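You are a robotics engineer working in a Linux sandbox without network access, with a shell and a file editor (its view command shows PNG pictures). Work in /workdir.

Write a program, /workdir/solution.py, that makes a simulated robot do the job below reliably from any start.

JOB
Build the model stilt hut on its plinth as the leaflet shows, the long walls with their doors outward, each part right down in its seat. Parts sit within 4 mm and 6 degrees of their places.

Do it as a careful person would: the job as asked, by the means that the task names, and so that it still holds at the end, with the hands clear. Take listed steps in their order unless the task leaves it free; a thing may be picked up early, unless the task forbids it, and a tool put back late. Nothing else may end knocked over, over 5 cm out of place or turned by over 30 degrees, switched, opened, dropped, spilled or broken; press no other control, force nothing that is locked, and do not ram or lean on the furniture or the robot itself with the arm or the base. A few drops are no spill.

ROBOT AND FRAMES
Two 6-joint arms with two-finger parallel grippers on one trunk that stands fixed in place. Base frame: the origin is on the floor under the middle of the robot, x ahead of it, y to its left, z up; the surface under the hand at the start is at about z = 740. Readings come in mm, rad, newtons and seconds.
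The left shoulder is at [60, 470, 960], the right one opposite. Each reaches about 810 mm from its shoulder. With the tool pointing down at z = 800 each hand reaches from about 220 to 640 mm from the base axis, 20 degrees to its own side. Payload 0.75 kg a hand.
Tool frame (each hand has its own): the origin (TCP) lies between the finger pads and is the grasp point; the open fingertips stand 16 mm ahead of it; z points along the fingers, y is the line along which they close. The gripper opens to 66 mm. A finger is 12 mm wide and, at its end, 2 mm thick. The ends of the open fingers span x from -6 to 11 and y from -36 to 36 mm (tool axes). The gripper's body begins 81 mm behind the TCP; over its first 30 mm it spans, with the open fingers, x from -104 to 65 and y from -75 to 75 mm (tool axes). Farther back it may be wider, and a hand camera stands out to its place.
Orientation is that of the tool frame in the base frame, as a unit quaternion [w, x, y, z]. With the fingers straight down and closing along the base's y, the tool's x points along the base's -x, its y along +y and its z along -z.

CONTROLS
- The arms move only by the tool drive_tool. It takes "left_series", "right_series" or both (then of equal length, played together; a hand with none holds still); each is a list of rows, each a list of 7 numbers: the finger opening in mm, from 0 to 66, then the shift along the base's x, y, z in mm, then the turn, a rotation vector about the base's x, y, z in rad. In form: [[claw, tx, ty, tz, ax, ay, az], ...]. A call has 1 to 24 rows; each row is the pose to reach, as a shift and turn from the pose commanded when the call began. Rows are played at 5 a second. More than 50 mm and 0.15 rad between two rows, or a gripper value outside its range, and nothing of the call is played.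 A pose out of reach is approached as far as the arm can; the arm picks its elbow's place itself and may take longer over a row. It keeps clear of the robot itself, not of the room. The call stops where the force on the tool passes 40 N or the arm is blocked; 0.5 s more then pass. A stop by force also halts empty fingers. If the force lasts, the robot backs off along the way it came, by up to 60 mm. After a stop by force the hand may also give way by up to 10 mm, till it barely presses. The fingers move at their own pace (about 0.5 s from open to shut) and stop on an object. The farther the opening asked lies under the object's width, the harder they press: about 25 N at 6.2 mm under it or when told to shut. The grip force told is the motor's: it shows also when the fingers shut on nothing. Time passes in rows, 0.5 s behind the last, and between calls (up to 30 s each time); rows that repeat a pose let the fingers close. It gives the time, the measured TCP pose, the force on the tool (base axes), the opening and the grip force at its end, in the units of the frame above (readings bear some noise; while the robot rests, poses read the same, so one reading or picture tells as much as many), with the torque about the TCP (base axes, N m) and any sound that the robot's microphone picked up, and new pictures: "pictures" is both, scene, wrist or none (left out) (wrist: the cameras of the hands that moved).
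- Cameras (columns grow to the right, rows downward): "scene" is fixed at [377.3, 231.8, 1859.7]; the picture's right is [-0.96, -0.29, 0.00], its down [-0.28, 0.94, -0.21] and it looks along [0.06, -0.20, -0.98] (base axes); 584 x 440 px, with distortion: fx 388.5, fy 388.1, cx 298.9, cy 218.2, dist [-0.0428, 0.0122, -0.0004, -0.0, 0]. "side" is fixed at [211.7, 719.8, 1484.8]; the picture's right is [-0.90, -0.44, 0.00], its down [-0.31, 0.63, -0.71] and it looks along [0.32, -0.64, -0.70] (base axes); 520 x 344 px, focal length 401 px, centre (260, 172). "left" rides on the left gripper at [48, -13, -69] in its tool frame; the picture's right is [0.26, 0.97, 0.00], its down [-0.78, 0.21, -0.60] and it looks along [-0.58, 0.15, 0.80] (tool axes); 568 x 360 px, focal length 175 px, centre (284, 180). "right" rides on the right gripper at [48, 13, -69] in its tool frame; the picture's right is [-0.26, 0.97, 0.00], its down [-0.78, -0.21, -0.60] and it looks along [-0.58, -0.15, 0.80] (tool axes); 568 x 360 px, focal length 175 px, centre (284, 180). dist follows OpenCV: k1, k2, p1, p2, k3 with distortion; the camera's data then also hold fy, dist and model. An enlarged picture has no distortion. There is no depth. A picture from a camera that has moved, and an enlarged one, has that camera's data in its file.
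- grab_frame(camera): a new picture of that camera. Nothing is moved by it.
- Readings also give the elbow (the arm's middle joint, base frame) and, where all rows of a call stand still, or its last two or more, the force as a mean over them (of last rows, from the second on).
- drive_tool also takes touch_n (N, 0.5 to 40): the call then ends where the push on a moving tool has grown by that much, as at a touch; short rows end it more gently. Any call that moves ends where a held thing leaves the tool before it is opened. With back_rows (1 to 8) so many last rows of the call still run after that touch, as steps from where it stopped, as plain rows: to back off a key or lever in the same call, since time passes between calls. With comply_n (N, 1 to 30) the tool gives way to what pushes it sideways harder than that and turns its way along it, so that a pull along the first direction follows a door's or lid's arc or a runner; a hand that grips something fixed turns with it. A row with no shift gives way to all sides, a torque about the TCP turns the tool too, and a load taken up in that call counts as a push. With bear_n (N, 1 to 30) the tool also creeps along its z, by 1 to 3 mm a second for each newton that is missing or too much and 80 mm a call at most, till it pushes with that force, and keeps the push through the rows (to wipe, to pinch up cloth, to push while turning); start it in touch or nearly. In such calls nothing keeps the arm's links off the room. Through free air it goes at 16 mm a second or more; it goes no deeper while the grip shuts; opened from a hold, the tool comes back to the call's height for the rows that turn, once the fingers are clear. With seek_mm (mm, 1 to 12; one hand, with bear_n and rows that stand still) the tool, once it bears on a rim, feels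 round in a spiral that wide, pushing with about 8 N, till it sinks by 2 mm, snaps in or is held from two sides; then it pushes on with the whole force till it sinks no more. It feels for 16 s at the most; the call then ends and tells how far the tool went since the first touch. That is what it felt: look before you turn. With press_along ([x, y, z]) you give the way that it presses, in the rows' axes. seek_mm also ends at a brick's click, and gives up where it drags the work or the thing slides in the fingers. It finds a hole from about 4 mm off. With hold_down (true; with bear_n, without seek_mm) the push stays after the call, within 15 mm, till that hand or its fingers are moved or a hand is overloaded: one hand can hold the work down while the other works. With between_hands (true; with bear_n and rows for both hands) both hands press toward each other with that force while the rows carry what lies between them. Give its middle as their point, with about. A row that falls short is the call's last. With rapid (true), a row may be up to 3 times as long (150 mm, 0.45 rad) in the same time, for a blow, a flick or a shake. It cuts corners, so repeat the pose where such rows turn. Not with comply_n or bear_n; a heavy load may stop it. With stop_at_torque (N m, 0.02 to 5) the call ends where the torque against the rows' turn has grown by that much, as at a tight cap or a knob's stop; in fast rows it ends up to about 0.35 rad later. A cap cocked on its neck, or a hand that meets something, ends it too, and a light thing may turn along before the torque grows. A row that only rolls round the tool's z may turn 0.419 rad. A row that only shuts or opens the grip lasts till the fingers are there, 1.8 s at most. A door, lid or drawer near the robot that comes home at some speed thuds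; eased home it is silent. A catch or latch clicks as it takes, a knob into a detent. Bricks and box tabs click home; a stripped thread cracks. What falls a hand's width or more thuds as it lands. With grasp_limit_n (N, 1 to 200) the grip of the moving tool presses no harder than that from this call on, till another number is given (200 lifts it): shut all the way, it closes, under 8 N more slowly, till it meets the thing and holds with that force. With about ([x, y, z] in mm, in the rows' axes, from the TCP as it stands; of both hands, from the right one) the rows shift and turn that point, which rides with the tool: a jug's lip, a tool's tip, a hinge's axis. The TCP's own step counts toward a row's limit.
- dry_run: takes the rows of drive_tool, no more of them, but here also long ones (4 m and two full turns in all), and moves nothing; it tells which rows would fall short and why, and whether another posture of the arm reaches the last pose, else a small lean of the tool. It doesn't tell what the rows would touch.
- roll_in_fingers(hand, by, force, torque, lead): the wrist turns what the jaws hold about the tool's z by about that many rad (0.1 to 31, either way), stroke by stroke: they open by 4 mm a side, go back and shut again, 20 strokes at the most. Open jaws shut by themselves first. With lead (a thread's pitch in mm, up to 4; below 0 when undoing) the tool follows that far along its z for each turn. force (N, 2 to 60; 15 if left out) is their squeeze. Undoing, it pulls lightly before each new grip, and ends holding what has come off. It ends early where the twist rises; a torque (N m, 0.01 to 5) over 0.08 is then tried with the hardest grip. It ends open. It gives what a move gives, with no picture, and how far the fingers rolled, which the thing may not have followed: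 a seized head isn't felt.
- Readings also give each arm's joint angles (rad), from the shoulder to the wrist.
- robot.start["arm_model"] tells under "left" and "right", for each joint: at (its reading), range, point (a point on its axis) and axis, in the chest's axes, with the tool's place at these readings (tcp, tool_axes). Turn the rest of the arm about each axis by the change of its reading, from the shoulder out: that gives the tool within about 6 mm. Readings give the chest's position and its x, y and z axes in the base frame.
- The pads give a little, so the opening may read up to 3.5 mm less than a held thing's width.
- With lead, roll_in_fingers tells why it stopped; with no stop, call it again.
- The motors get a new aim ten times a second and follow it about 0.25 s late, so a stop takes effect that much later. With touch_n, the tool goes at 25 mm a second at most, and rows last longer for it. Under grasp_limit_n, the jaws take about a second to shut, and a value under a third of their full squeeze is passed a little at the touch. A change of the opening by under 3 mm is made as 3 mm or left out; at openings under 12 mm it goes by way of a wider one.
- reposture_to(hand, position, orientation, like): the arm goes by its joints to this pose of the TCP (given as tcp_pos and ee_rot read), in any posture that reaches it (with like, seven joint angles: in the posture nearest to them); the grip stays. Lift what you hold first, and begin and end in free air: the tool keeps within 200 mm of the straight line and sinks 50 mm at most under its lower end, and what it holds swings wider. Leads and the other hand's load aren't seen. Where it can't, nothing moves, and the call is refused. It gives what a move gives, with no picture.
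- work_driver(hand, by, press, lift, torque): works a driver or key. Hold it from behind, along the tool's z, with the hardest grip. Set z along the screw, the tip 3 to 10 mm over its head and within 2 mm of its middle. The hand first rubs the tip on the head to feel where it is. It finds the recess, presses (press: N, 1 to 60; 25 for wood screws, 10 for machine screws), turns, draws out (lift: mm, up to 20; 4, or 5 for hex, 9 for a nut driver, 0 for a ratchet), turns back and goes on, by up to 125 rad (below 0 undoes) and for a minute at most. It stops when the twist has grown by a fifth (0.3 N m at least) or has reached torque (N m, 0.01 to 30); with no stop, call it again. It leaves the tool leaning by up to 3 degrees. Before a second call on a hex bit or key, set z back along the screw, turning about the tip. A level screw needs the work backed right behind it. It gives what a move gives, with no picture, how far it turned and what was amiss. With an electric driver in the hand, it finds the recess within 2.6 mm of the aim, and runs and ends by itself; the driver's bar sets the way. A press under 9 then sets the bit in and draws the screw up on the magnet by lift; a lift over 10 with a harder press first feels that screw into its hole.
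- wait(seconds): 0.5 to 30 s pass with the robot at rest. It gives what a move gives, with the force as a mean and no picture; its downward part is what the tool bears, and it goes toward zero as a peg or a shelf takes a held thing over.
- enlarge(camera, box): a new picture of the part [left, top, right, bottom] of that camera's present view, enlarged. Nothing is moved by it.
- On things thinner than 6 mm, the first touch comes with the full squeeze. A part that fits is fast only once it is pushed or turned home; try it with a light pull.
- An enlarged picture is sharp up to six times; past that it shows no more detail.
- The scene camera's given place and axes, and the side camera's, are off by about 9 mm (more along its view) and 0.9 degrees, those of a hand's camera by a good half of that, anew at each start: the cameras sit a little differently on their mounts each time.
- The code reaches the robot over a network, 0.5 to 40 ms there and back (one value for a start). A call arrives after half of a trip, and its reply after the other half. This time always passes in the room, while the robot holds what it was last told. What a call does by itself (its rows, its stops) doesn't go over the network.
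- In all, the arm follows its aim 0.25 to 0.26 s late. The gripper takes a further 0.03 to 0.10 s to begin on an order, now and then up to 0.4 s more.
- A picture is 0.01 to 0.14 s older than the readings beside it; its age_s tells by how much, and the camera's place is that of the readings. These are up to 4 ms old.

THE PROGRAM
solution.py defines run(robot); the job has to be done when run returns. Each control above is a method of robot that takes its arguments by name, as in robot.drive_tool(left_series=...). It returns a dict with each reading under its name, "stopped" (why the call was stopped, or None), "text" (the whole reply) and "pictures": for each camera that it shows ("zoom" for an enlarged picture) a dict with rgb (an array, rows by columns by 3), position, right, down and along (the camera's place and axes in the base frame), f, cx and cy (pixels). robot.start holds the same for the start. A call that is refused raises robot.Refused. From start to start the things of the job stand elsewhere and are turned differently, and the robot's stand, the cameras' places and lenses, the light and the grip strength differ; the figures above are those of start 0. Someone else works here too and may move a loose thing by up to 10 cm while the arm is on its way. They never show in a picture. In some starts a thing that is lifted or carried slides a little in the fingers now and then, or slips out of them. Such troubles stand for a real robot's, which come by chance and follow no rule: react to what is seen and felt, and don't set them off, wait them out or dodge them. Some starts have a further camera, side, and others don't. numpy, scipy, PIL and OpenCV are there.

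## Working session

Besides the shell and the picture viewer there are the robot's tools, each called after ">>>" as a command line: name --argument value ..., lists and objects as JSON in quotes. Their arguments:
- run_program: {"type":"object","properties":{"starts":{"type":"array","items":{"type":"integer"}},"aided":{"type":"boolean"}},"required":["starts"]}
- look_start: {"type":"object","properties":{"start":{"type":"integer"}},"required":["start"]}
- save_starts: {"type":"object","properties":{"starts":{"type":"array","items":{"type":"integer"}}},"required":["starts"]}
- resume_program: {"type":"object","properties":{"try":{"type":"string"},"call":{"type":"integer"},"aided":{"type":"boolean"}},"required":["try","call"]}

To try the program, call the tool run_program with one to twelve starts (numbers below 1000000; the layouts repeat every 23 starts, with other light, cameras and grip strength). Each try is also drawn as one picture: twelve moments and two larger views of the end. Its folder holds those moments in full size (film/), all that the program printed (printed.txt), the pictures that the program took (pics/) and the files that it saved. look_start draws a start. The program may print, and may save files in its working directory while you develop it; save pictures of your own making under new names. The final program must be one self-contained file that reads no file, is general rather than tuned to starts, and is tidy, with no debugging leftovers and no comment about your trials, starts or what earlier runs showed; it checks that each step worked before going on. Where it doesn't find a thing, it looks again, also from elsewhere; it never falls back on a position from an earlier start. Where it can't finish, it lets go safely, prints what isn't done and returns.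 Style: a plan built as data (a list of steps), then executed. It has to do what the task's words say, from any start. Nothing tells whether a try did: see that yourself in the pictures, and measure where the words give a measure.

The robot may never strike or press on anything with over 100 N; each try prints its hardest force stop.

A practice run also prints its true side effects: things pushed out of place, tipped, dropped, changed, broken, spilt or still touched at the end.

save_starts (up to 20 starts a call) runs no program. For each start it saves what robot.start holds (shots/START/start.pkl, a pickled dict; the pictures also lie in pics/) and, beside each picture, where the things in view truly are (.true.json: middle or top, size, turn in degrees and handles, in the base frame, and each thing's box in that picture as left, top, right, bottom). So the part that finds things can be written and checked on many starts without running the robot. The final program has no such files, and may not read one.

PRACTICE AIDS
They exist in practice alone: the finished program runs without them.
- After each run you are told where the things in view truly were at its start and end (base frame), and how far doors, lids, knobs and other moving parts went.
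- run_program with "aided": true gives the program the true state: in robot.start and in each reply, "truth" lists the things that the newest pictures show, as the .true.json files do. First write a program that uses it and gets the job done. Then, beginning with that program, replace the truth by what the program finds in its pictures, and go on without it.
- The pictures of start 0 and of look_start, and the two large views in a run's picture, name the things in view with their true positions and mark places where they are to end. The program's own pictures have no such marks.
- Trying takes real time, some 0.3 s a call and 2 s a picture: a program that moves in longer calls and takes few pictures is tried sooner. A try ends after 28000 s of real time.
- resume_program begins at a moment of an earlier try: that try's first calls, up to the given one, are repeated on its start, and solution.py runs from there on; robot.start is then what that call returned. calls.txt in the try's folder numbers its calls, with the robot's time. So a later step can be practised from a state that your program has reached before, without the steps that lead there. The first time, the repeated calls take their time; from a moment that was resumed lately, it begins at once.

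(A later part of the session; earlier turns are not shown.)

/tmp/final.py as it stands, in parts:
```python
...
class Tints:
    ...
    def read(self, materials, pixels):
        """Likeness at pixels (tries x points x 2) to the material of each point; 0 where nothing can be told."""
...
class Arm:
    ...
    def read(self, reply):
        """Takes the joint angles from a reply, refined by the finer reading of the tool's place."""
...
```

>>> run_program --starts '[310,311,312,313,314,315,316,317,318,319,320,321]'

```text
start 310: the program ran to its end; ended at 1213 s after 1129 calls; force stops 0; side effects: none; picture: runs/093_start310/film.png
truly, at the start (base frame, mm): hut plinth middle [507.0, -75.0, 755.0], turned -90.0 degrees; dark stilt middle [415.0, 221.0, 782.0], turned -90.0 degrees; dark stilt middle [415.0, 175.0, 782.0], turned -90.0 degrees; dark stilt middle [415.0, 129.0, 782.0], turned -90.0 degrees; dark stilt middle [415.0, 83.0, 782.0], turned -90.0 degrees; dark beam middle [509.0, 114.0, 754.0], turned 60.0 degrees; deck board middle [582.0, 266.0, 747.0], turned -23.0 degrees; long wall middle [429.0, -308.0, 768.0], turned 86.0 degrees; white end wall middle [531.0, -239.0, 764.0], turned -95.0 degrees; roof half middle [745.0, -432.0, 762.0], turned -34.0 degrees; white railing middle [592.0, -551.0, 756.0], turned 105.0 degrees; dark beam middle [746.0, 289.0, 754.0], turned 37.0 degrees; deck board middle [495.0, 413.0, 747.0], turned 23.0 degrees; long wall middle [485.0, -323.0, 768.0], turned -102.0 degrees; white end wall middle [723.0, -337.0, 764.0], turned -19.0 degrees; roof half middle [623.0, -427.0, 762.0], turned 10.0 degrees
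truly, at the end (base frame, mm): hut plinth middle [467.0, -66.0, 755.0], turned -85.0 degrees; dark stilt middle [448.0, -20.0, 784.0], turned 156.0 degrees; dark stilt middle [456.0, -104.0, 784.0], turned -176.0 degrees; dark stilt middle [532.0, -13.0, 784.0], turned -162.0 degrees; dark beam middle [498.0, -100.0, 826.0], turned -85.0 degrees; deck board middle [466.0, -61.0, 833.0], turned -85.0 degrees; long wall middle [521.0, -56.0, 862.0], turned 95.0 degrees; white end wall middle [498.0, -100.0, 858.0], turned -85.0 degrees; roof half middle [492.0, -30.0, 906.0], turned 94.0 degrees; white railing middle [487.0, 20.0, 850.0], turned 95.0 degrees; dark beam middle [491.0, -17.0, 826.0], turned 95.0 degrees; deck board middle [523.0, -56.0, 833.0], turned -84.0 degrees; long wall middle [468.0, -61.0, 862.0], turned -85.0 degrees; white end wall middle [490.0, -17.0, 858.0], turned 95.0 degrees; roof half middle [497.0, -87.0, 906.0], turned 95.0 degrees; white railing middle [502.0, -137.0, 850.0], turned 95.0 degrees

start 311: the program ran to its end; ended at 1216 s after 1137 calls; force stops 0; side effects: none; picture: runs/093_start311/film.png
truly, at the start (base frame, mm): hut plinth middle [540.0, -84.0, 755.0], turned 1.0 degrees; dark stilt middle [368.0, 144.0, 782.0], turned -87.0 degrees; dark stilt middle [371.0, 98.0, 782.0], turned -87.0 degrees; dark stilt middle [373.0, 52.0, 782.0], turned -87.0 degrees; dark stilt middle [376.0, 6.0, 782.0], turned -87.0 degrees; dark beam middle [580.0, 89.0, 754.0], turned -85.0 degrees; deck board middle [627.0, 348.0, 747.0], turned 51.0 degrees; long wall middle [339.0, -229.0, 768.0], turned 105.0 degrees; white end wall middle [472.0, -255.0, 764.0], turned 24.0 degrees; roof half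 middle [590.0, -245.0, 762.0], turned -90.0 degrees; white railing middle [445.0, -429.0, 756.0], turned 78.0 degrees; dark beam middle [486.0, 232.0, 754.0], turned 142.0 degrees; deck board middle [384.0, 404.0, 747.0], turned -144.0 degrees; long wall middle [393.0, -229.0, 768.0], turned -84.0 degrees; white end wall middle [552.0, -345.0, 764.0], turned -161.0 degrees; roof half middle [574.0, -454.0, 762.0], turned -7.0 degrees
truly, at the end (base frame, mm): hut plinth middle [524.0, -49.0, 755.0], turned -9.0 degrees; dark stilt middle [571.0, 14.0, 784.0], turned -7.0 degrees; dark stilt middle [488.0, 27.0, 784.0], turned -22.0 degrees; dark stilt middle [475.0, -57.0, 784.0], turned -128.0 degrees; dark stilt middle [558.0, -69.0, 784.0], turned -142.0 degrees; dark beam middle [482.0, -15.0, 826.0], turned 172.0 degrees; deck board middle [519.0, -49.0, 833.0], turned -8.0 degrees; long wall middle [520.0, -47.0, 862.0], turned -9.0 degrees; white end wall middle [565.0, -27.0, 858.0], turned -8.0 degrees; roof half middle [495.0, -17.0, 906.0], turned 171.0 degrees; white railing middle [445.0, -9.0, 850.0], turned -8.0 degrees; dark beam middle [565.0, -27.0, 826.0], turned 172.0 degrees; deck board middle [527.0, 7.0, 833.0], turned -8.0 degrees; long wall middle [528.0, 6.0, 862.0], turned 172.0 degrees; white end wall middle [482.0, -15.0, 858.0], turned -8.0 degrees; roof half middle [552.0, -25.0, 906.0], turned -8.0 degrees

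start 312: the program ran to its end; ended at 1168 s after 1119 calls; force stops 0; side effects: none; picture: runs/093_start312/film.png
truly, at the start (base frame, mm): hut plinth middle [548.0, -25.0, 755.0], turned -91.0 degrees; dark stilt middle [385.0, 242.0, 782.0], turned -88.0 degrees; dark stilt middle [387.0, 196.0, 782.0], turned -88.0 degrees; dark stilt middle [389.0, 150.0, 782.0], turned -88.0 degrees; dark stilt middle [390.0, 104.0, 782.0], turned -88.0 degrees; dark beam middle [466.0, 344.0, 754.0], turned -7.0 degrees; deck board middle [529.0, 201.0, 747.0], turned -19.0 degrees; long wall middle [327.0, -198.0, 768.0], turned -127.0 degrees; white end wall middle [400.0, -69.0, 764.0], turned -111.0 degrees; roof half middle [600.0, -226.0, 762.0], turned -98.0 degrees; white railing middle [376.0, -437.0, 756.0], turned -95.0 degrees; dark beam middle [319.0, -11.0, 754.0], turned -173.0 degrees; deck board middle [596.0, 433.0, 747.0], turned -167.0 degrees; long wall middle [410.0, -230.0, 768.0], turned -81.0 degrees; white end wall middle [507.0, -317.0, 764.0], turned -144.0 degrees; roof half middle [632.0, -340.0, 762.0], turned 87.0 degrees
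truly, at the end (base frame, mm): hut plinth middle [514.0, -34.0, 755.0], turned -85.0 degrees; dark stilt middle [579.0, 20.0, 784.0], turned -8.0 degrees; dark stilt middle [495.0, 12.0, 784.0], turned -177.0 degrees; dark stilt middle [503.0, -72.0, 784.0], turned -159.0 degrees; dark stilt middle [586.0, -64.0, 784.0], turned -116.0 degrees; dark beam middle [537.0, 16.0, 826.0], turned 95.0 degrees; deck board middle [513.0, -29.0, 833.0], turned -85.0 degrees; long wall middle [514.0, -29.0, 862.0], turned -84.0 degrees; white end wall middle [537.0, 16.0, 858.0], turned 96.0 degrees; roof half middle [544.0, -54.0, 906.0], turned -85.0 degrees; white railing middle [548.0, -105.0, 850.0], turned 96.0 degrees; dark beam middle [545.0, -68.0, 826.0], turned 95.0 degrees; deck board middle [569.0, -23.0, 833.0], turned 95.0 degrees; long wall middle [567.0, -24.0, 862.0], turned 96.0 degrees; white end wall middle [545.0, -68.0, 858.0], turned -84.0 degrees; roof half middle [538.0, 2.0, 906.0], turned 95.0 degrees

start 313: the program ran to its end; ended at 1070 s after 1027 calls; force stops 0; side effects: none; picture: runs/093_start313/film.png
truly, at the start (base frame, mm): hut plinth middle [478.0, -70.0, 755.0], turned -90.0 degrees; dark stilt middle [323.0, 202.0, 782.0], turned -95.0 degrees; dark stilt middle [319.0, 156.0, 782.0], turned -95.0 degrees; dark stilt middle [315.0, 110.0, 782.0], turned -95.0 degrees; dark stilt middle [311.0, 65.0, 782.0], turned -95.0 degrees; dark beam middle [461.0, 115.0, 754.0], turned 83.0 degrees; deck board middle [668.0, 231.0, 747.0], turned -2.0 degrees; long wall middle [339.0, -316.0, 768.0], turned 90.0 degrees; white end wall middle [396.0, -207.0, 764.0], turned -98.0 degrees; roof half middle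 [557.0, -243.0, 762.0], turned -89.0 degrees; white railing middle [676.0, -449.0, 756.0], turned 32.0 degrees; dark beam middle [300.0, -117.0, 754.0], turned -89.0 degrees; deck board middle [426.0, 374.0, 747.0], turned -130.0 degrees; long wall middle [291.0, -252.0, 768.0], turned -101.0 degrees; white end wall middle [404.0, -239.0, 764.0], turned -91.0 degrees; roof half middle [664.0, -327.0, 762.0], turned 90.0 degrees
truly, at the end (base frame, mm): hut plinth middle [478.0, -70.0, 755.0], turned -90.0 degrees; dark stilt middle [463.0, -23.0, 784.0], turned 166.0 degrees; dark stilt middle [463.0, -107.0, 784.0], turned 178.0 degrees; dark stilt middle [547.0, -23.0, 784.0], turned -124.0 degrees; dark stilt middle [547.0, -107.0, 784.0], turned -58.0 degrees; dark beam middle [506.0, -23.0, 826.0], turned 90.0 degrees; deck board middle [477.0, -65.0, 833.0], turned -90.0 degrees; long wall middle [479.0, -64.0, 862.0], turned -90.0 degrees; white end wall middle [505.0, -106.0, 858.0], turned -90.0 degrees; roof half middle [506.0, -93.0, 906.0], turned -90.0 degrees; white railing middle [506.0, 14.0, 850.0], turned 90.0 degrees; dark beam middle [505.0, -107.0, 826.0], turned 90.0 degrees; deck board middle [534.0, -65.0, 833.0], turned -90.0 degrees; long wall middle [533.0, -65.0, 862.0], turned 90.0 degrees; white end wall middle [506.0, -23.0, 858.0], turned -90.0 degrees; roof half middle [506.0, -36.0, 906.0], turned -90.0 degrees

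start 314: the program ran to its end; ended at 1248 s after 1201 calls; force stops 0; side effects: none; picture: runs/093_start314/film.png
truly, at the start (base frame, mm): hut plinth middle [485.0, -102.0, 755.0], turned -92.0 degrees; dark stilt middle [310.0, 170.0, 782.0], turned -96.0 degrees; dark stilt middle [305.0, 124.0, 782.0], turned -96.0 degrees; dark stilt middle [300.0, 78.0, 782.0], turned -96.0 degrees; dark stilt middle [295.0, 33.0, 782.0], turned -96.0 degrees; dark beam middle [450.0, 64.0, 754.0], turned -88.0 degrees; deck board middle [501.0, 150.0, 747.0], turned 6.0 degrees; long wall middle [327.0, -279.0, 768.0], turned 103.0 degrees; white end wall middle [473.0, -327.0, 764.0], turned 176.0 degrees; roof half middle [405.0, -617.0, 762.0], turned -28.0 degrees; white railing middle [463.0, -426.0, 756.0], turned -90.0 degrees; dark beam middle [280.0, -89.0, 754.0], turned 5.0 degrees; deck board middle [445.0, 301.0, 747.0], turned 141.0 degrees; long wall middle [413.0, -335.0, 768.0], turned -75.0 degrees; white end wall middle [422.0, -495.0, 764.0], turned 46.0 degrees; roof half middle [624.0, -428.0, 762.0], turned 96.0 degrees
truly, at the end (base frame, mm): hut plinth middle [445.0, -84.0, 755.0], turned -90.0 degrees; dark stilt middle [430.0, -37.0, 784.0], turned 166.0 degrees; dark stilt middle [431.0, -121.0, 784.0], turned -59.0 degrees; dark stilt middle [515.0, -120.0, 784.0], turned -76.0 degrees; dark stilt middle [514.0, -36.0, 784.0], turned -77.0 degrees; dark beam middle [473.0, -36.0, 826.0], turned -90.0 degrees; deck board middle [502.0, -78.0, 833.0], turned -90.0 degrees; long wall middle [447.0, -78.0, 862.0], turned -90.0 degrees; white end wall middle [473.0, -35.0, 858.0], turned 91.0 degrees; roof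 half middle [474.0, -106.0, 906.0], turned 91.0 degrees; white railing middle [474.0, -157.0, 850.0], turned -90.0 degrees; dark beam middle [473.0, -120.0, 826.0], turned -90.0 degrees; deck board middle [445.0, -78.0, 833.0], turned -90.0 degrees; long wall middle [500.0, -77.0, 862.0], turned 90.0 degrees; white end wall middle [473.0, -119.0, 858.0], turned -89.0 degrees; roof half middle [474.0, -49.0, 906.0], turned 91.0 degrees

start 315: the program ran to its end; ended at 1030 s after 996 calls; force stops 0; side effects: none; picture: runs/093_start315/film.png
truly, at the start (base frame, mm): hut plinth middle [419.0, 25.0, 755.0], turned -167.0 degrees; dark stilt middle [315.0, 321.0, 782.0], turned -90.0 degrees; dark stilt middle [315.0, 275.0, 782.0], turned -90.0 degrees; dark stilt middle [315.0, 229.0, 782.0], turned -90.0 degrees; dark stilt middle [315.0, 183.0, 782.0], turned -90.0 degrees; dark beam middle [419.0, 223.0, 754.0], turned 90.0 degrees; deck board middle [461.0, 328.0, 747.0], turned -11.0 degrees; long wall middle [292.0, -187.0, 768.0], turned -82.0 degrees; white end wall middle [422.0, -146.0, 764.0], turned -78.0 degrees; roof half middle [551.0, -188.0, 762.0], turned 126.0 degrees; white railing middle [475.0, -428.0, 756.0], turned -179.0 degrees; dark beam middle [665.0, 325.0, 754.0], turned -166.0 degrees; deck board middle [481.0, 461.0, 747.0], turned -34.0 degrees; long wall middle [370.0, -179.0, 768.0], turned 95.0 degrees; white end wall middle [383.0, -303.0, 764.0], turned -124.0 degrees; roof half middle [557.0, -308.0, 762.0], turned 69.0 degrees
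truly, at the end (base frame, mm): hut plinth middle [419.0, 25.0, 755.0], turned -167.0 degrees; dark stilt middle [380.0, 31.0, 784.0], turned 118.0 degrees; dark stilt middle [398.0, -51.0, 784.0], turned 147.0 degrees; dark stilt middle [461.0, 50.0, 784.0], turned 163.0 degrees; dark stilt middle [480.0, -32.0, 784.0], turned 178.0 degrees; dark beam middle [471.0, 9.0, 826.0], turned -167.0 degrees; deck board middle [424.0, 27.0, 833.0], turned -167.0 degrees; long wall middle [436.0, -26.0, 862.0], turned 13.0 degrees; white end wall middle [390.0, -9.0, 858.0], turned 13.0 degrees; roof half middle [402.0, -6.0, 906.0], turned -166.0 degrees; white railing middle [354.0, -18.0, 850.0], turned -167.0 degrees; dark beam middle [389.0, -10.0, 826.0], turned -167.0 degrees; deck board middle [437.0, -28.0, 833.0], turned 13.0 degrees; long wall middle [424.0, 26.0, 862.0], turned -167.0 degrees; white end wall middle [471.0, 9.0, 858.0], turned 13.0 degrees; roof half middle [458.0, 7.0, 906.0], turned -167.0 degrees

start 316: the program ran to its end; ended at 1045 s after 1015 calls; force stops 0; side effects: none; picture: runs/093_start316/film.png
truly, at the start (base frame, mm): hut plinth middle [477.0, 76.0, 755.0], turned 175.0 degrees; dark stilt middle [321.0, 310.0, 782.0], turned -91.0 degrees; dark stilt middle [320.0, 264.0, 782.0], turned -91.0 degrees; dark stilt middle [319.0, 218.0, 782.0], turned -91.0 degrees; dark stilt middle [319.0, 172.0, 782.0], turned -91.0 degrees; dark beam middle [437.0, 333.0, 754.0], turned -89.0 degrees; deck board middle [508.0, 429.0, 747.0], turned -4.0 degrees; long wall middle [305.0, -127.0, 768.0], turned -76.0 degrees; white end wall middle [424.0, -95.0, 764.0], turned -41.0 degrees; roof half middle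 [290.0, 7.0, 762.0], turned -75.0 degrees; white railing middle [451.0, -388.0, 756.0], turned -169.0 degrees; dark beam middle [269.0, 261.0, 754.0], turned 2.0 degrees; deck board middle [425.0, 559.0, 747.0], turned 40.0 degrees; long wall middle [363.0, -145.0, 768.0], turned 81.0 degrees; white end wall middle [519.0, -135.0, 764.0], turned 80.0 degrees; roof half middle [551.0, -246.0, 762.0], turned -10.0 degrees
truly, at the end (base frame, mm): hut plinth middle [478.0, 76.0, 755.0], turned 175.0 degrees; dark stilt middle [435.0, 10.0, 784.0], turned 142.0 degrees; dark stilt middle [442.0, 94.0, 784.0], turned 26.0 degrees; dark stilt middle [519.0, 3.0, 784.0], turned 175.0 degrees; dark stilt middle [525.0, 87.0, 784.0], turned -171.0 degrees; dark beam middle [522.0, 45.0, 826.0], turned 175.0 degrees; deck board middle [477.0, 20.0, 833.0], turned 175.0 degrees; long wall middle [478.0, 22.0, 862.0], turned -4.0 degrees; white end wall middle [438.0, 51.0, 858.0], turned -4.0 degrees; roof half middle [452.0, 50.0, 906.0], turned -4.0 degrees; white railing middle [401.0, 55.0, 850.0], turned -5.0 degrees; dark beam middle [438.0, 52.0, 826.0], turned 175.0 degrees; deck board middle [483.0, 77.0, 833.0], turned 175.0 degrees; long wall middle [482.0, 75.0, 862.0], turned 175.0 degrees; white end wall middle [522.0, 44.0, 858.0], turned 176.0 degrees; roof half middle [509.0, 46.0, 906.0], turned -5.0 degrees

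start 317: the program ran to its end; ended at 1164 s after 1138 calls; force stops 0; side effects: none; picture: runs/093_start317/film.png
truly, at the start (base frame, mm): hut plinth middle [458.0, 73.0, 755.0], turned -89.0 degrees; dark stilt middle [290.0, 380.0, 782.0], turned -93.0 degrees; dark stilt middle [287.0, 334.0, 782.0], turned -93.0 degrees; dark stilt middle [285.0, 288.0, 782.0], turned -93.0 degrees; dark stilt middle [282.0, 242.0, 782.0], turned -93.0 degrees; dark beam middle [410.0, 253.0, 754.0], turned -125.0 degrees; deck board middle [464.0, 372.0, 747.0], turned 1.0 degrees; long wall middle [318.0, -60.0, 768.0], turned -81.0 degrees; white end wall middle [431.0, -84.0, 764.0], turned 109.0 degrees; roof half middle [542.0, -124.0, 762.0], turned -90.0 degrees; white railing middle [474.0, -239.0, 756.0], turned -102.0 degrees; dark beam middle [299.0, 522.0, 754.0], turned -23.0 degrees; deck board middle [564.0, 494.0, 747.0], turned 167.0 degrees; long wall middle [369.0, -115.0, 768.0], turned -91.0 degrees; white end wall middle [448.0, -179.0, 764.0], turned 178.0 degrees; roof half middle [616.0, -228.0, 762.0], turned 129.0 degrees
truly, at the end (base frame, mm): hut plinth middle [459.0, 73.0, 755.0], turned -90.0 degrees; dark stilt middle [444.0, 120.0, 784.0], turned 15.0 degrees; dark stilt middle [444.0, 36.0, 784.0], turned 136.0 degrees; dark stilt middle [528.0, 121.0, 784.0], turned 166.0 degrees; dark stilt middle [528.0, 37.0, 784.0], turned 166.0 degrees; dark beam middle [486.0, 120.0, 826.0], turned -90.0 degrees; deck board middle [515.0, 78.0, 833.0], turned 90.0 degrees; long wall middle [514.0, 78.0, 862.0], turned 90.0 degrees; white end wall middle [486.0, 120.0, 858.0], turned 90.0 degrees; roof half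 middle [487.0, 49.0, 906.0], turned -90.0 degrees; white railing middle [487.0, -1.0, 850.0], turned -89.0 degrees; dark beam middle [487.0, 36.0, 826.0], turned 90.0 degrees; deck board middle [458.0, 77.0, 833.0], turned 90.0 degrees; long wall middle [460.0, 78.0, 862.0], turned -89.0 degrees; white end wall middle [487.0, 36.0, 858.0], turned 90.0 degrees; roof half middle [487.0, 106.0, 906.0], turned 90.0 degrees
seat part 12 (end): the fingers don't get down to the end

start 318: the program ran to its end; ended at 1444 s after 1425 calls; force stops 0; side effects: none; picture: runs/093_start318/film.png
truly, at the start (base frame, mm): hut plinth middle [546.0, -132.0, 755.0], turned 97.0 degrees; dark stilt middle [365.0, 89.0, 782.0], turned -100.0 degrees; dark stilt middle [357.0, 43.0, 782.0], turned -100.0 degrees; dark stilt middle [349.0, -2.0, 782.0], turned -100.0 degrees; dark stilt middle [342.0, -47.0, 782.0], turned -100.0 degrees; dark beam middle [477.0, 31.0, 754.0], turned 100.0 degrees; deck board middle [510.0, 170.0, 747.0], turned 10.0 degrees; long wall middle [340.0, -301.0, 768.0], turned 129.0 degrees; white end wall middle [529.0, -301.0, 764.0], turned -34.0 degrees; roof half middle [610.0, -300.0, 762.0], turned -90.0 degrees; white railing middle [382.0, -424.0, 756.0], turned -97.0 degrees; dark beam middle [490.0, 79.0, 754.0], turned -88.0 degrees; deck board middle [575.0, 352.0, 747.0], turned 15.0 degrees; long wall middle [441.0, -324.0, 768.0], turned -88.0 degrees; white end wall middle [498.0, -362.0, 764.0], turned -99.0 degrees; roof half middle [596.0, -407.0, 762.0], turned 89.0 degrees
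truly, at the end (base frame, mm): hut plinth middle [526.0, -140.0, 755.0], turned 113.0 degrees; dark stilt middle [447.0, -133.0, 784.0], turned 153.0 degrees; dark stilt middle [480.0, -211.0, 784.0], turned 126.0 degrees; dark stilt middle [524.0, -100.0, 784.0], turned -172.0 degrees; dark stilt middle [558.0, -178.0, 784.0], turned 56.0 degrees; dark beam middle [519.0, -194.0, 826.0], turned -67.0 degrees; deck board middle [529.0, -145.0, 833.0], turned -66.0 degrees; long wall middle [527.0, -145.0, 862.0], turned 113.0 degrees; white end wall middle [519.0, -195.0, 858.0], turned -67.0 degrees; roof half middle [492.0, -130.0, 906.0], turned -66.0 degrees; white railing middle [534.0, -228.0, 850.0], turned -67.0 degrees; dark beam middle [486.0, -117.0, 826.0], turned 113.0 degrees; deck board middle [476.0, -167.0, 833.0], turned -66.0 degrees; long wall middle [478.0, -166.0, 862.0], turned -67.0 degrees; white end wall middle [487.0, -117.0, 858.0], turned -67.0 degrees; roof half middle [513.0, -182.0, 906.0], turned 114.0 degrees

start 319: the program ran to its end; ended at 1270 s after 1225 calls; force stops 0; side effects: none; picture: runs/093_start319/film.png
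truly, at the start (base frame, mm): hut plinth middle [484.0, 24.0, 755.0], turned -89.0 degrees; dark stilt middle [292.0, 340.0, 782.0], turned -93.0 degrees; dark stilt middle [290.0, 294.0, 782.0], turned -93.0 degrees; dark stilt middle [288.0, 248.0, 782.0], turned -93.0 degrees; dark stilt middle [285.0, 202.0, 782.0], turned -93.0 degrees; dark beam middle [399.0, 328.0, 754.0], turned 130.0 degrees; deck board middle [633.0, 306.0, 747.0], turned 177.0 degrees; long wall middle [301.0, -237.0, 768.0], turned -81.0 degrees; white end wall middle [520.0, -171.0, 764.0], turned -89.0 degrees; roof half middle [546.0, -384.0, 762.0], turned 123.0 degrees; white railing middle [456.0, -278.0, 756.0], turned 123.0 degrees; dark beam middle [314.0, 38.0, 754.0], turned -9.0 degrees; deck board middle [490.0, 453.0, 747.0], turned -12.0 degrees; long wall middle [357.0, -184.0, 768.0], turned 78.0 degrees; white end wall middle [359.0, -271.0, 764.0], turned 109.0 degrees; roof half middle [416.0, -435.0, 762.0], turned -94.0 degrees
truly, at the end (base frame, mm): hut plinth middle [466.0, -5.0, 755.0], turned -79.0 degrees; dark stilt middle [541.0, -28.0, 784.0], turned -15.0 degrees; dark stilt middle [443.0, 39.0, 784.0], turned 146.0 degrees; dark stilt middle [459.0, -44.0, 784.0], turned 160.0 degrees; dark stilt middle [525.0, 55.0, 784.0], turned 176.0 degrees; dark beam middle [484.0, 47.0, 826.0], turned 101.0 degrees; deck board middle [464.0, 0.0, 833.0], turned 101.0 degrees; long wall middle [466.0, 0.0, 862.0], turned -79.0 degrees; white end wall middle [500.0, -36.0, 858.0], turned -79.0 degrees; roof half middle [487.0, 33.0, 906.0], turned -79.0 degrees; white railing middle [477.0, 83.0, 850.0], turned 101.0 degrees; dark beam middle [500.0,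 -36.0, 826.0], turned -79.0 degrees; deck board middle [520.0, 11.0, 833.0], turned 101.0 degrees; long wall middle [519.0, 11.0, 862.0], turned 101.0 degrees; white end wall middle [484.0, 47.0, 858.0], turned -79.0 degrees; roof half middle [498.0, -22.0, 906.0], turned 101.0 degrees
seat part 11 (end): the right end wall isn't right in its seat
seat part 17 (boat): the boat isn't where it was
seat part 19 (flag): the flagpole isn't right in its seat

start 320: the program ran to its end; ended at 1549 s after 1409 calls; force stops 0; side effects: none; picture: runs/093_start320/film.png
truly, at the start (base frame, mm): hut plinth middle [577.0, 30.0, 755.0], turned -90.0 degrees; dark stilt middle [457.0, 326.0, 782.0], turned -90.0 degrees; dark stilt middle [457.0, 280.0, 782.0], turned -90.0 degrees; dark stilt middle [457.0, 234.0, 782.0], turned -90.0 degrees; dark stilt middle [457.0, 188.0, 782.0], turned -90.0 degrees; dark beam middle [376.0, 65.0, 754.0], turned -17.0 degrees; deck board middle [734.0, 392.0, 747.0], turned 138.0 degrees; long wall middle [408.0, -228.0, 768.0], turned -76.0 degrees; white end wall middle [639.0, -171.0, 764.0], turned 33.0 degrees; roof half middle [587.0, -403.0, 762.0], turned -62.0 degrees; white railing middle [354.0, -118.0, 756.0], turned 9.0 degrees; dark beam middle [569.0, 317.0, 754.0], turned 69.0 degrees; deck board middle [504.0, 468.0, 747.0], turned 25.0 degrees; long wall middle [498.0, -160.0, 768.0], turned -91.0 degrees; white end wall middle [573.0, -246.0, 764.0], turned -120.0 degrees; roof half middle [690.0, -241.0, 762.0], turned -90.0 degrees
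truly, at the end (base frame, mm): hut plinth middle [539.0, 39.0, 755.0], turned -88.0 degrees; dark stilt middle [610.0, 5.0, 784.0], turned -43.0 degrees; dark stilt middle [607.0, 89.0, 784.0], turned -13.0 degrees; dark stilt middle [523.0, 85.0, 784.0], turned -163.0 degrees; dark stilt middle [526.0, 1.0, 784.0], turned -164.0 degrees; dark beam middle [569.0, 2.0, 826.0], turned 92.0 degrees; deck board middle [596.0, 45.0, 833.0], turned 93.0 degrees; long wall middle [541.0, 43.0, 862.0], turned -87.0 degrees; white end wall middle [565.0, 86.0, 858.0], turned 93.0 degrees; roof half middle [566.0, 72.0, 906.0], turned -88.0 degrees; white railing middle [571.0, -35.0, 850.0], turned -88.0 degrees; dark beam middle [565.0, 86.0, 826.0], turned 92.0 degrees; deck board middle [539.0, 43.0, 833.0], turned -88.0 degrees; long wall middle [594.0, 45.0, 862.0], turned 92.0 degrees; white end wall middle [569.0, 2.0, 858.0], turned -87.0 degrees; roof half middle [569.0, 15.0, 906.0], turned -88.0 degrees
seat part 10 (wall): the wall doesn't sit in the fingers as it should
seat part 10 (wall): there is no room to take the wall this way

start 321: the program ran to its end; ended at 1596 s after 1558 calls; force stops 0; side effects: none; picture: runs/093_start321/film.png
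truly, at the start (base frame, mm): hut plinth middle [581.0, -11.0, 755.0], turned -105.0 degrees; dark stilt middle [393.0, 280.0, 782.0], turned -92.0 degrees; dark stilt middle [391.0, 234.0, 782.0], turned -92.0 degrees; dark stilt middle [390.0, 188.0, 782.0], turned -92.0 degrees; dark stilt middle [388.0, 143.0, 782.0], turned -92.0 degrees; dark beam middle [551.0, 153.0, 754.0], turned -95.0 degrees; deck board middle [583.0, 291.0, 747.0], turned 180.0 degrees; long wall middle [385.0, -215.0, 768.0], turned -76.0 degrees; white end wall middle [561.0, -172.0, 764.0], turned -108.0 degrees; roof half middle [395.0, 54.0, 762.0], turned 161.0 degrees; white railing middle [408.0, -346.0, 756.0], turned 111.0 degrees; dark beam middle [531.0, 210.0, 754.0], turned -81.0 degrees; deck board middle [569.0, 415.0, 747.0], turned 29.0 degrees; long wall middle [462.0, -222.0, 768.0], turned -93.0 degrees; white end wall middle [423.0, -114.0, 764.0], turned 28.0 degrees; roof half middle [670.0, -325.0, 762.0], turned 89.0 degrees
truly, at the end (base frame, mm): hut plinth middle [545.0, 7.0, 755.0], turned -102.0 degrees; dark stilt middle [524.0, -26.0, 784.0], turned 170.0 degrees; dark stilt middle [541.0, 56.0, 784.0], turned 169.0 degrees; dark stilt middle [606.0, -43.0, 784.0], turned -102.0 degrees; dark stilt middle [623.0, 39.0, 784.0], turned -164.0 degrees; dark beam middle [582.0, 48.0, 826.0], turned -102.0 degrees; deck board middle [546.0, 13.0, 833.0], turned 78.0 degrees; long wall middle [600.0, 2.0, 862.0], turned 78.0 degrees; white end wall middle [565.0, -34.0, 858.0], turned -101.0 degrees; roof half middle [580.0, 35.0, 906.0], turned 79.0 degrees; white railing middle [589.0, 84.0, 850.0], turned -102.0 degrees; dark beam middle [565.0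, -34.0, 826.0], turned -102.0 degrees; deck board middle [601.0, 1.0, 833.0], turned -102.0 degrees; long wall middle [548.0, 12.0, 862.0], turned -102.0 degrees; white end wall middle [582.0, 48.0, 858.0], turned 79.0 degrees; roof half middle [568.0, -21.0, 906.0], turned 79.0 degrees
seat part 8 (deck): the deck has slipped out of the fingers
seat part 8 (deck): the deck has slipped out of the fingers
seat part 8 (deck): there is no room to set the deck down as it is held
seat part 15 (roof): the roof isn't where it was
seat part 15 (roof): the roof has slipped out of the fingers
```

```bash
cd /workdir && cat > dev/sum.sh <<'S'
#!/bin/bash
for d in runs/$1_*; do echo "$d $(grep '^STEP' $d/log.txt | tail -1)"; grep "TROUBLE\|heard\|RIGHT\|RAKE\|pressed\|PUSH\|Error" $d/log.txt | cut -c1-170 | sed 's/^/    /'; done; python3 - $1 <<'E'
import glob,re,sys
for f in sorted(glob.glob('/workdir/runs/%s*/log.txt'%sys.argv[1])):
    L=open(f).read().split('\n'); cur=None;n=0
    for l in L+['== end']:
        if l.startswith('== '):
            if n>1: print(f[14:26],cur[:50],n,rs)
            cur=l;n=0;rs=[]
        if l.startswith('  rests') and 'seen' in l: n+=1; rs.append(l[8:].split(' least')[0])
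E
S
bash dev/sum.sh 093
```

```text
runs/093_start310 STEP 27 _hands_clear call 1126
runs/093_start311 STEP 27 _hands_clear call 1134
runs/093_start312 STEP 27 _hands_clear call 1116
runs/093_start313 STEP 27 _hands_clear call 1024
runs/093_start314 STEP 27 _hands_clear call 1198
runs/093_start315 STEP 27 _hands_clear call 993
runs/093_start316 STEP 27 _hands_clear call 1012
runs/093_start317 STEP 27 _hands_clear call 1135
    TROUBLE the fingers don't get down to the end
runs/093_start318 STEP 27 _hands_clear call 1422
    == PUSH right cost 12.34 tilt 40.0 [92.05 37.56 -0.29]
runs/093_start319 STEP 27 _hands_clear call 1222
      pressed 17.63 10.6
    TROUBLE the right end wall isn't right in its seat
    TROUBLE the boat isn't where it was
    TROUBLE the flagpole isn't right in its seat
runs/093_start320 STEP 27 _hands_clear call 1406
    TROUBLE the wall doesn't sit in the fingers as it should
    TROUBLE there is no room to take the wall this way
runs/093_start321 STEP 27 _hands_clear call 1555
    ! call 613 drive_tool 'stopped in row 16 (left hand): the held thing left the tool; the commanded pose is now the measured one' | left joints allow a turn about the tool'
    TROUBLE the deck has slipped out of the fingers
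    TROUBLE the deck has slipped out of the fingers
    TROUBLE there is no room to set the deck down as it is held
    TROUBLE the roof isn't where it was
    TROUBLE the roof has slipped out of the fingers
093_start310 == back long wall right cost 1.26 tilt 32.0 at [-5 2 ['3.39 seen 6.42', '-0.03 seen 1.3']
093_start311 == right railing right cost 3.99 tilt 46.0 at [ 0. 2 ['4.29 seen 6.41', '4.68 seen 5.22']
093_start312 == back right stilt right cost 2.04 tilt 32.0 at [ 2 ['15.67 seen 15.74', '-1.13 seen -1.01']
093_start313 == front right stilt right cost 1.79 tilt 32.0 at  2 ['15.88 seen 16.11', '-0.68 seen -0.81']
093_start314 == front left stilt left cost 1.13 tilt 23.0 at [- 2 ['15.34 seen 16.39', '-0.01 seen 1.83']
093_start314 == left railing right cost 2.88 tilt 32.0 at [ 0.  2 ['12.51 seen 12.58', '4.69 seen 5.03']
093_start314 == boat right cost 1.36 tilt 23.0 at [ 0.   -4.97  2 ['4.72 seen 5.23', '0.36 seen 0.35']
093_start315 == left railing right cost 3.84 tilt 46.0 at [  0. 2 ['10.63 seen inf', '3.43 seen 3.3']
093_start316 == left railing right cost 4.13 tilt 46.0 at [  0. 2 ['4.49 seen 6.28', '2.37 seen 3.23']
093_start318 == back long wall right cost 0.61 tilt 12.0 at [-0 3 ['5.44 seen 6.28', '6.36 seen 6.24', '-0.75 seen -1.55']
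093_start319 == back left stilt left cost 1.09 tilt 23.0 at [-0 2 ['15.72 seen 16.11', '-0.71 seen 0.43']
093_start320 == left end wall left cost 2.43 tilt 32.0 at [ 0.  3 ['38.47 seen 38.85', '52.97 seen 53.23', '19.62 seen 19.46']
093_start321 == left end wall left cost 3.29 tilt 40.0 at [ 0.  2 ['48.67 seen inf', '15.31 seen 15.23']
```

```bash
cd /workdir && f() { grep -v "votes\|  each\|alone\|  #" runs/$1/log.txt | awk -v a="$2" '$0~a{f=1} f{print; n++} n>'$3'{exit}' | cut -c1-175; }; f 093_start319 "== right end wall" 62 | grep -v "hover\|in hand"; echo; f 093_start319 "== flagpole" 70 | grep -v "hover\|in hand"
```

```text
== right end wall right cost 1.52 tilt 23.0 at [ 0.    1.28 51.6 ]   t 628.6
  look end [  0.86 117.68] vote -0.13 all [  0.81 442.92] bias [ 0.17  0.2   0.21  0.1  -0.04 -0.03] sd [0.63 0.65 0.05 0.05 0.05 0.33]
  look end [  0.87 117.68] vote -0.18 all [  0.82 396.84] bias [ 0.63 -0.06  0.13  0.12 -0.04 -0.09] sd [0.64 0.65 0.05 0.05 0.05 0.31]
  lower 3.53 [-1.05 -0.83  2.71] [-1.88  0.23 -0.59] [-5.4 -4.5  3.4] None
  lower -0.0 [-1.48 -0.44 -1.95] [-1.91  0.42 -0.56] [-6.6 -3.9  2.4] None
  gripped 12.9 13.9 [ 1.62  0.48  1.2   0.03  0.01 -0.  ]
  view [0. 0. 0.] 18
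  look end [  0.88 192.76] vote 0.82 all [  0.87 610.92] bias [ 0.23 -0.39  0.2   0.07 -0.13 -0.05] sd [0.1  0.19 0.3  0.29 0.18 0.26]
  look end [  0.92 200.92] vote 0.82 all [  0.87 673.48] bias [ 0.55 -0.57  0.36  0.15 -0.14 -0.06] sd [0.07 0.15 0.24 0.23 0.14 0.19]
  lower 1.86 [-1.36 -0.81 -0.61] [-0.11  0.16  0.13] [17.5 21.3  1.2] None
  peck [0. 0.] [-0.57  1.49 42.19] 42.2
  look end [  0.91 170.96] vote 0.86 all [  0.87 768.12] bias [-0.01 -0.38  0.1   0.15 -0.08 -0.07] sd [0.09 0.34 0.25 0.39 0.15 0.2 ]
  gauge [[-0.4, 0.6, 42.8], [-0.1, 0.6, 42.1]] [0.01 0.  ]
  lower 19.48 [-0.99 -0.71 19.15] [-0.31  0.59  0.13] [12.5 15.1  2.3] None
  lower 16.17 [-1.92 -1.25 13.23] [-0.45  0.68  0.17] [12.7 16.8  1.5] None
  lower 10.25 [-1.66 -1.19  7.72] [-0.27  0.61 -0.03] [12.3 16.3  1.6] None
  lower 4.74 [-1.23 -1.21  4.34] [-0.18  0.42 -0.11] [11.3 12.7  1.8] None
  lower 1.35 [-1.04 -0.93  1.53] [-0.03  0.29 -0.13] [ 8.6 11.2  1.4] None
  lower -0.15 [-1.39 -1.25 -2.28] [-0.13  0.31  0.17] [6.  6.7 2.1] None
  look end [  0.93 111.68] vote 0.85 all [  0.54 922.  ] bias [ 0.17 -0.26  0.99  0.12 -0.43 -0.25] sd [0.13 0.49 0.26 0.49 0.2  0.23]
  gauge [[-0.5, 0.9, 16.8], [-1.0, 0.9, 16.7]] [-0.02  0.32]
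  rests 17.73 seen 16.79 least 0.0 lift 20.0
  look end [  0.96 174.44] vote 0.87 all [  0.62 997.44] bias [ 0.65 -0.4   0.5   0.15 -0.57 -0.36] sd [0.34 0.99 0.59 0.74 0.35 0.35]
  seated 0.96 [-2.71  0.79 15.96 -1.85  3.   -0.88]
  look end [  0.99 259.12] vote 0.79 all [  0.82 797.16] bias [ 0.39 -0.54 -0.19 -0.07  0.13  0.1 ] sd [0.34 0.4  0.53 0.46 0.32 0.52]
  seated 0.99 [-0.95  1.96 17.08 -0.96  1.42 -1.57]
  look end [  0.99 247.28] vote 0.8 all [  0.81 689.88] bias [ 0.23 -0.52 -0.61 -0.08  0.05  0.06] sd [0.31 0.37 0.49 0.43 0.31 0.42]
  lower 16.91 [ 0.06 -0.26 17.88] [-0.13  0.41  0.04] [-2.1 -3.8  3.2] None
  lower 13.91 [ 0.67 -0.26 15.11] [-0.22  0.42 -0.03] [-6.  -7.2  0.4] None
  lower 10.91 [ 0.98  0.44 14.19] [-0.01  0.26  0.  ] [3.4 3.2 4.1] None
  lower 7.91 [ 1.23  0.89 12.12] [ 0.12  0.26 -0.01] [-3.2 -3.3  3.2] None
  lower 4.91 [ 2.56  1.24 10.64] [ 0.6  -0.1  -0.08] [4.8 4.9 7. ] None
  pressed 17.63 10.6
  look end [  0.98 234.6 ] vote 0.77 all [  0.79 812.28] bias [ 0.47 -0.41 -0.24 -0.13 -0.05  0.05] sd [0.32 0.4  0.52 0.48 0.32 0.49]
  seated 0.98 [-0.83  1.41  9.4   0.99  1.8  -1.04]
  look end [  0.87 207.2 ] vote 0.71 all [  0.78 951.12] bias [ 0.24  0.53  0.56  0.57 -0.01  0.01] sd [0.3  0.49 0.59 0.54 0.31 0.36]
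  seated 0.87 [-1.14 -0.82  5.66  0.53  0.69 -0.28]
TROUBLE the right end wall isn't right in its seat
  plinth 1.42 [ 0.92  0.16 -0.   -0.    0.   -0.14]
== examine end [502.54 -26.89 839.18]
  look end [  0.97 254.28] vote 0.8 all [   0.79 1262.4 ] bias [ 0.37 -0.    0.45 -0.13 -0.15  0.04] sd [0.8  0.95 0.54 0.51 0.31 0.43]
== right end wall right cost 1.83 tilt 23.0 at [ 0.    4.97 49.76]   t 705.9

== flagpole left cost 0.6 tilt 12.0 at [-3.62  0.   52.2 ]   t 1095.5
  look flag [  0.89 111.52] vote 0.04 all [ 0.93 84.84] bias [ 0.53  0.32 -0.84  0.15  0.02  0.17] sd [0.78 0.79 0.05 0.05 0.05 0.61]
  look flag [  0.89 110.68] vote 0.11 all [ 0.93 97.  ] bias [ 0.6  -0.38 -1.83  0.23 -0.02  0.23] sd [0.77 0.79 0.05 0.05 0.05 0.54]
  lower 2.92 [0.89 0.03 2.9 ] [-0.73  0.93  0.19] [ 3.2 -0.5  3. ] None
  lower -0.0 [ 1.17  0.06 -0.05] [-0.7   0.91  0.26] [0.1 0.2 4.2] None
  gripped 12.5 13.8 [-1.11 -0.45 -0.03  0.    0.02 -0.  ]
  view [0. 0. 0.] 14
  look flag [  0.74 132.  ] vote 0.71 all [  0.82 336.8 ] bias [-0.59  0.32  0.66  0.1  -0.29 -0.17] sd [0.22 0.19 0.29 0.14 0.27 1.51]
  look flag [  0.74 133.16] vote 0.72 all [  0.84 289.16] bias [-0.74  0.45  0.77  0.13 -0.22 -0.15] sd [0.17 0.15 0.22 0.1  0.2  1.32]
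  lower 2.66 [ 1.77 -1.03  4.5 ] [-0.08 -0.35 -0.16] [ 1.1 -0.8  3.7] None
  lower -0.0 [ 0.45 -0.78  0.96] [ 0.03  0.03 -0.17] [-1.   1.1  3.5] None
  lower -1.5 [ 0.2  -0.82 -0.3 ] [ 0.06  0.09 -0.14] [-0.2  0.7  4.1] None
  peck [0. 0.] [ 0.86  0.04 14.5 ] 14.51
  lower 11.51 [ 0.5  -0.33 13.32] [ 0.12  0.14 -0.08] [-2.5  3.2  7.3] None
  lower 8.51 [ 0.28 -1.03  9.77] [ 0.12  0.08 -0.1 ] [0.  0.7 3.1] None
  lower 5.51 [ 0.59 -0.92  6.7 ] [ 0.18  0.06 -0.23] [-1.   0.1  3.3] None
  lower 2.51 [ 0.48 -1.13  3.47] [ 0.18  0.12 -0.18] [-0.4  0.   4.2] None
  lower -0.49 [ 0.28 -0.67  0.25] [ 0.28  0.26 -0.09] [-1.6  2.1  2.9] None
  lower -1.99 [ 0.18 -0.85 -0.86] [ 0.32  0.19 -0.45] [-3.8  4.3  2.7] None
  look flag [  0.66 109.24] vote 0.75 all [  0.9  174.36] bias [-0.9   0.51  0.83  0.19 -0.26 -0.11] sd [0.32 0.18 0.2  0.14 0.31 0.91]
  gauge [[-0.2, 0.2, -1.1]] [ 0.08 -0.06]
  rests -0.83 seen -1.06 least 0.0 lift 0.0
  look flag [  0.89 139.76] vote 0.44 all [  0.8  721.12] bias [-0.58  0.67  0.79  0.31 -0.14 -0.01] sd [0.95 0.79 1.72 0.48 0.55 0.61]
  seated 0.89 [ -0.6   -0.07  -0.17   0.02   0.27 -14.23]
  look flag [  0.84 192.44] vote 0.69 all [   0.79 1092.96] bias [ 0.75  0.74  0.96  0.07 -0.16 -0.04] sd [0.49 1.06 1.65 0.75 0.33 0.68]
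  seated 0.84 [ -0.28  -0.04   0.09  -0.02  -0.03 -14.2 ]
  look flag [  0.84 191.44] vote 0.72 all [   0.79 1105.6 ] bias [ 0.89  0.82  1.02  0.14 -0.24 -0.04] sd [0.47 1.02 1.5  0.7  0.32 0.66]
  seated 0.84 [ -0.01   0.13   0.03   0.16  -0.24 -14.19]
  look flag [  0.84 160.36] vote 0.4 all [   0.82 1157.04] bias [ 0.73 -0.36  0.65 -0.17 -0.19  0.02] sd [1.75 0.59 3.28 0.45 1.23 0.52]
  seated 0.84 [  0.6   -0.    -4.89   0.52   1.03 -14.67]
TROUBLE the flagpole isn't right in its seat
  plinth 1.22 [-0.11 -0.78 -0.   -0.    0.   -0.35]
== examine flag [371.03  74.82 741.08]
  look flag [  0.84 211.6 ] vote 0.76 all [  0.76 970.08] bias [ 0.38 -0.16  1.22 -0.06 -0.05 -0.11] sd [0.91 1.29 1.36 0.76 0.31 0.74]
== flagpole left cost 1.38 tilt 23.0 at [-4.97  0.   60.76]   t 1158.4
  look flag [  0.95 121.28] vote 0.28 all [  0.82 832.4 ] bias [ 0.19  0.28  0.68  0.17 -0.12  0.11] sd [0.7  0.68 0.05 0.05 0.05 0.6 ]
  look flag [  0.93 134.88] vote 0.35 all [  0.85 829.08] bias [ 0.33  0.32  0.22  0.25 -0.1   0.13] sd [0.69 0.68 0.05 0.05 0.05 0.54]
  lower 3.4 [-0.4   0.29  4.62] [ 0.09  0.39 -0.36] [-1.1  0.   3.7] None
  lower 0.4 [-0.18  0.45  0.32] [ 0.24  0.46 -0.18] [-1.4  2.6  2.9] None
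  gripped 12.5 13.8 [-0.45 -0.01 -0.08 -0.01 -0.   -0.  ]
  view [0. 0. 0.] 16
  look flag [  0.83 179.44] vote 0.69 all [  0.85 408.52] bias [ 0.2   0.04  0.29  0.16 -0.08 -0.  ] sd [0.24 0.32 0.27 0.18 0.17 0.36]
  look flag [  0.85 176.6 ] vote 0.71 all [  0.83 328.92] bias [ 0.17  0.08  0.5   0.04 -0.08 -0.07] sd [0.18 0.24 0.2  0.13 0.12 0.27]
```

```bash
cd /workdir && f() { grep -v "votes\|  each\|alone\|  #" runs/$1/log.txt | awk -v a="$2" '$0~a{f=1} f{print; n++} n>'$3'{exit}' | cut -c1-175; }; f 093_start321 "== left end wall" 60 | grep -v "hover"; echo; f 093_start320 "STEP 15" 60 | grep -v "hover\|lower"
```

```text
== left end wall left cost 3.29 tilt 40.0 at [ 0.    3.61 50.98]   t 941.8
  look end [  0.88 120.84] vote -0.23 all [  0.88 544.2 ] bias [-0.04 -0.    0.44  0.1   0.02  0.03] sd [0.66 0.76 0.05 0.05 0.05 0.34]
  look end [  0.88 117.44] vote -0.22 all [  0.88 518.84] bias [-0.17 -0.16  0.14  0.22 -0.08 -0.07] sd [0.66 0.77 0.05 0.05 0.05 0.33]
  lower 3.03 [ 0.33 -1.28  6.2 ] [-0.2  -0.4   0.57] [-0.6 -0.2  3.3] None
  lower 0.03 [-0.01  0.31  1.16] [ 0.38 -0.35  0.46] [-4.5  7.6  3.7] None
  lower -1.47 [ 0.44 -2.14  2.28] [-0.47 -0.62  0.39] [ 1.6 -1.7  3. ] None
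  lower -0.0 [1.06 0.39 0.55] [ 0.21 -0.39  0.89] [-4.7  7.4  0.7] None
  gripped 13.1 13.9 [-0.28  1.07 -0.15 -0.02  0.   -0.  ]
  view [0. 0. 0.] 18
  look end [  0.88 174.84] vote 0.67 all [  0.84 540.64] bias [ 0.37 -0.39  0.34  0.07 -0.05  0.03] sd [0.1  0.26 0.25 0.42 0.2  0.25]
  in hand [-0.72 -1.06  0.31 -0.72  0.97 -1.01]
  look end [  0.92 179.24] vote 0.71 all [  0.86 590.12] bias [ 0.35 -0.51  0.29  0.07 -0.22  0.12] sd [0.08 0.2  0.21 0.33 0.16 0.19]
  in hand [-0.73 -1.19  0.23 -0.7   1.03 -1.1 ]
  lower 4.32 [0.71 0.32 5.92] [ 0.63 -0.05  0.52] [ 6.1 -6.7  2.9] None
  lower 1.32 [0.99 0.04 4.72] [ 0.52 -0.15  0.5 ] [ 5.6 -5.6  2.2] None
  lower -0.18 [ 1.47 -0.36  4.82] [ 0.42 -0.3   0.5 ] [ 3.  -3.6  3.7] None
  peck [0. 0.] [-0.12 -1.45 47.62] 47.6
  lower 4.18 [ 0.86 -0.19  6.71] [ 0.05 -0.54  0.44] [ 14.3 -14.6   0.2] None
  lower 1.18 [ 0.27 -1.12  6.11] [-0.03 -0.42  0.15] [ 11.8 -13.7   0.3] None
  peck [0.   0.33] [-1.11 -0.09 48.91] 48.88
  lower 4.98 [-0.17 -0.35  7.  ] [0.29 0.08 0.33] [-13.1  12.2   1.1] None
  lower 1.98 [ 1.68 -1.12  6.75] [ 0.12 -0.47  0.26] [ 6.3 -7.9  7.2] None
  peck [0. 1.] [-0.82 -0.81 49.55] 49.52
  lower 4.15 [-0.09 -0.54  6.05] [-0.02 -0.51 -0.21] [ 15.3 -16.6   1.5] None
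  lower 1.15 [ 0.04 -0.42  6.03] [-0.49 -1.   -0.17] [ 14.3 -15.2   2.8] None
  peck [0.   1.33] [-0.47  1.27 48.83] 48.75
  lower 5.68 [-0.56  0.76  6.28] [-0.88 -1.43 -0.06] [ 13.8 -15.6   0.6] None
  lower 2.68 [-0.6  0.5  5.8] [-0.01 -0.52 -0.21] [-12.3  13.6   1.1] None
  lower -0.0 [ 2.29 -1.11  5.8 ] [-0.59 -1.08 -0.15] [ 4.6 -4.8  6.2] None
  peck [0. 1.] [-0.69 -1.4  48.6 ] 48.5
  lower 4.53 [-0.12  0.1   5.98] [-0.86 -1.05 -0.49] [ 14.6 -15.7   0.4] None
  lower 1.53 [ 0.93 -0.17  6.  ] [-0.95 -1.35 -0.56] [ 12.3 -12.9  -0.4] None
  peck [0.   1.67] [-0.04  0.78 48.8 ] 48.67
  look end [  0.88 193.48] vote 0.76 all [  0.85 653.  ] bias [ 0.45 -0.43  0.21  0.03 -0.24  0.13] sd [0.09 0.27 0.25 0.52 0.17 0.19]
  in hand [-0.49  1.48  0.5   3.47  0.84 -0.92]
  gauge [[0.8, 3.7, 50.3], [0.2, 3.7, 47.7]] [0.04 0.01]
  rests 48.67 seen inf least 7.69 lift 20.0

STEP 15 rt_10_(wall) call 650
== front long wall right cost 3.76 tilt 51.0 at [29.48  0.   52.93]   t 723.0
  look wall [  0.9  348.72] vote 0.84 all [  0.81 358.24] bias [ 0.75 -0.51 -0.19  0.02  0.02 -0.11] sd [0.67 0.65 0.05 0.05 0.05 0.22]
  look wall [  0.89 340.04] vote 0.87 all [  0.8 322.8] bias [ 0.74 -0.16 -0.45  0.08  0.03 -0.14] sd [0.69 0.66 0.05 0.05 0.05 0.22]
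  gripped 14.5 14.1 [-1.58  0.54  1.67 -0.03  0.02  0.  ]
  view [0. 0. 0.] 18
  look wall [  0.57 205.6 ] vote 0.38 all [  0.9  680.64] bias [ 1.   -0.31 -0.52 -0.33  0.08  0.05] sd [0.92 0.38 0.58 0.46 0.51 0.18]
  in hand [ 20.26   0.28  -2.22  -0.11 -17.71  -1.34]
  look wall [  0.43 223.88] vote 0.75 all [  0.89 475.96] bias [ 1.33 -0.46 -0.56 -0.37 -0.01  0.06] sd [0.58 0.31 0.4  0.38 0.38 0.15]
  in hand [ 20.26   0.28  -2.22  -0.11 -17.71  -1.34]
TROUBLE the wall doesn't sit in the fingers as it should
  look wall [  0.52 303.24] vote 0.63 all [  0.84 624.12] bias [ 0.98 -0.5  -0.61 -0.05 -0.03  0.03] sd [0.41 0.27 0.37 0.33 0.34 0.14]
  in hand [ 19.32   0.08  -2.07  -0.2  -16.28  -1.44]
  plinth 1.42 [ 0.14 -0.33 -0.   -0.   -0.   -0.07]
  gone wall [ 561.11 -105.85  793.9 ] -0.97
wall [(1.41, 409, -155, 749, 90, 'r'), (1.36, 405, -150, 766, 101, 'T'), (0.87, 409, -156, 749, 90, 'r')]
== RELAY wall right cost 15.68 tilt 90.0 at [50.98 -4.96 24.9 ]  FROM 90 TO 89 t 777.5
  look wall [  0.93 784.68] vote 0.93 all [  0.81 291.8 ] bias [-0.17  0.45  0.68  0.11  0.37  0.21] sd [0.8  0.75 0.74 0.71 0.26 0.4 ]
TROUBLE there is no room to take the wall this way
  plinth 1.43 [ 0.84  0.87 -0.   -0.   -0.   -0.14]
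== RELAY wall right cost 16.0 tilt 90.0 at [ 46.39 -11.55  24.9 ]  FROM 100 TO 89 t 810.4
  look wall [  0.86 702.84] vote 0.92 all [  0.77 228.76] bias [ 0.61 -0.35  1.08  0.1  -0.28 -0.2 ] sd [0.77 0.13 0.68 0.05 0.25 0.07]
  look wall [  0.86 696.52] vote 0.92 all [  0.78 243.2 ] bias [ 0.4  -0.61  1.54 -0.07 -0.28 -0.34] sd [0.77 0.13 0.67 0.05 0.26 0.07]
  gripped 49.3 49.8 [-0.29 -0.95 -0.02  0.01 -0.02 -0.01]
  view [0. 0. 0.] 17
  look wall [  0.9  698.64] vote 0.91 all [  0.97 341.84] bias [ 0.12  0.04 -0.02 -0.04 -0.   -0.01] sd [0.24 0.14 0.12 0.21 0.17 0.11]
  in hand [ 0.36  0.09 -0.27  0.29 -0.49  0.08]
  look wall [  0.91 699.64] vote 0.9 all [  0.95 338.64] bias [ 0.43 -0.18 -0.17  0.    0.02 -0.01] sd [0.17 0.11 0.09 0.15 0.12 0.09]
  in hand [ 0.37  0.1  -0.28  0.29 -0.51  0.08]
```

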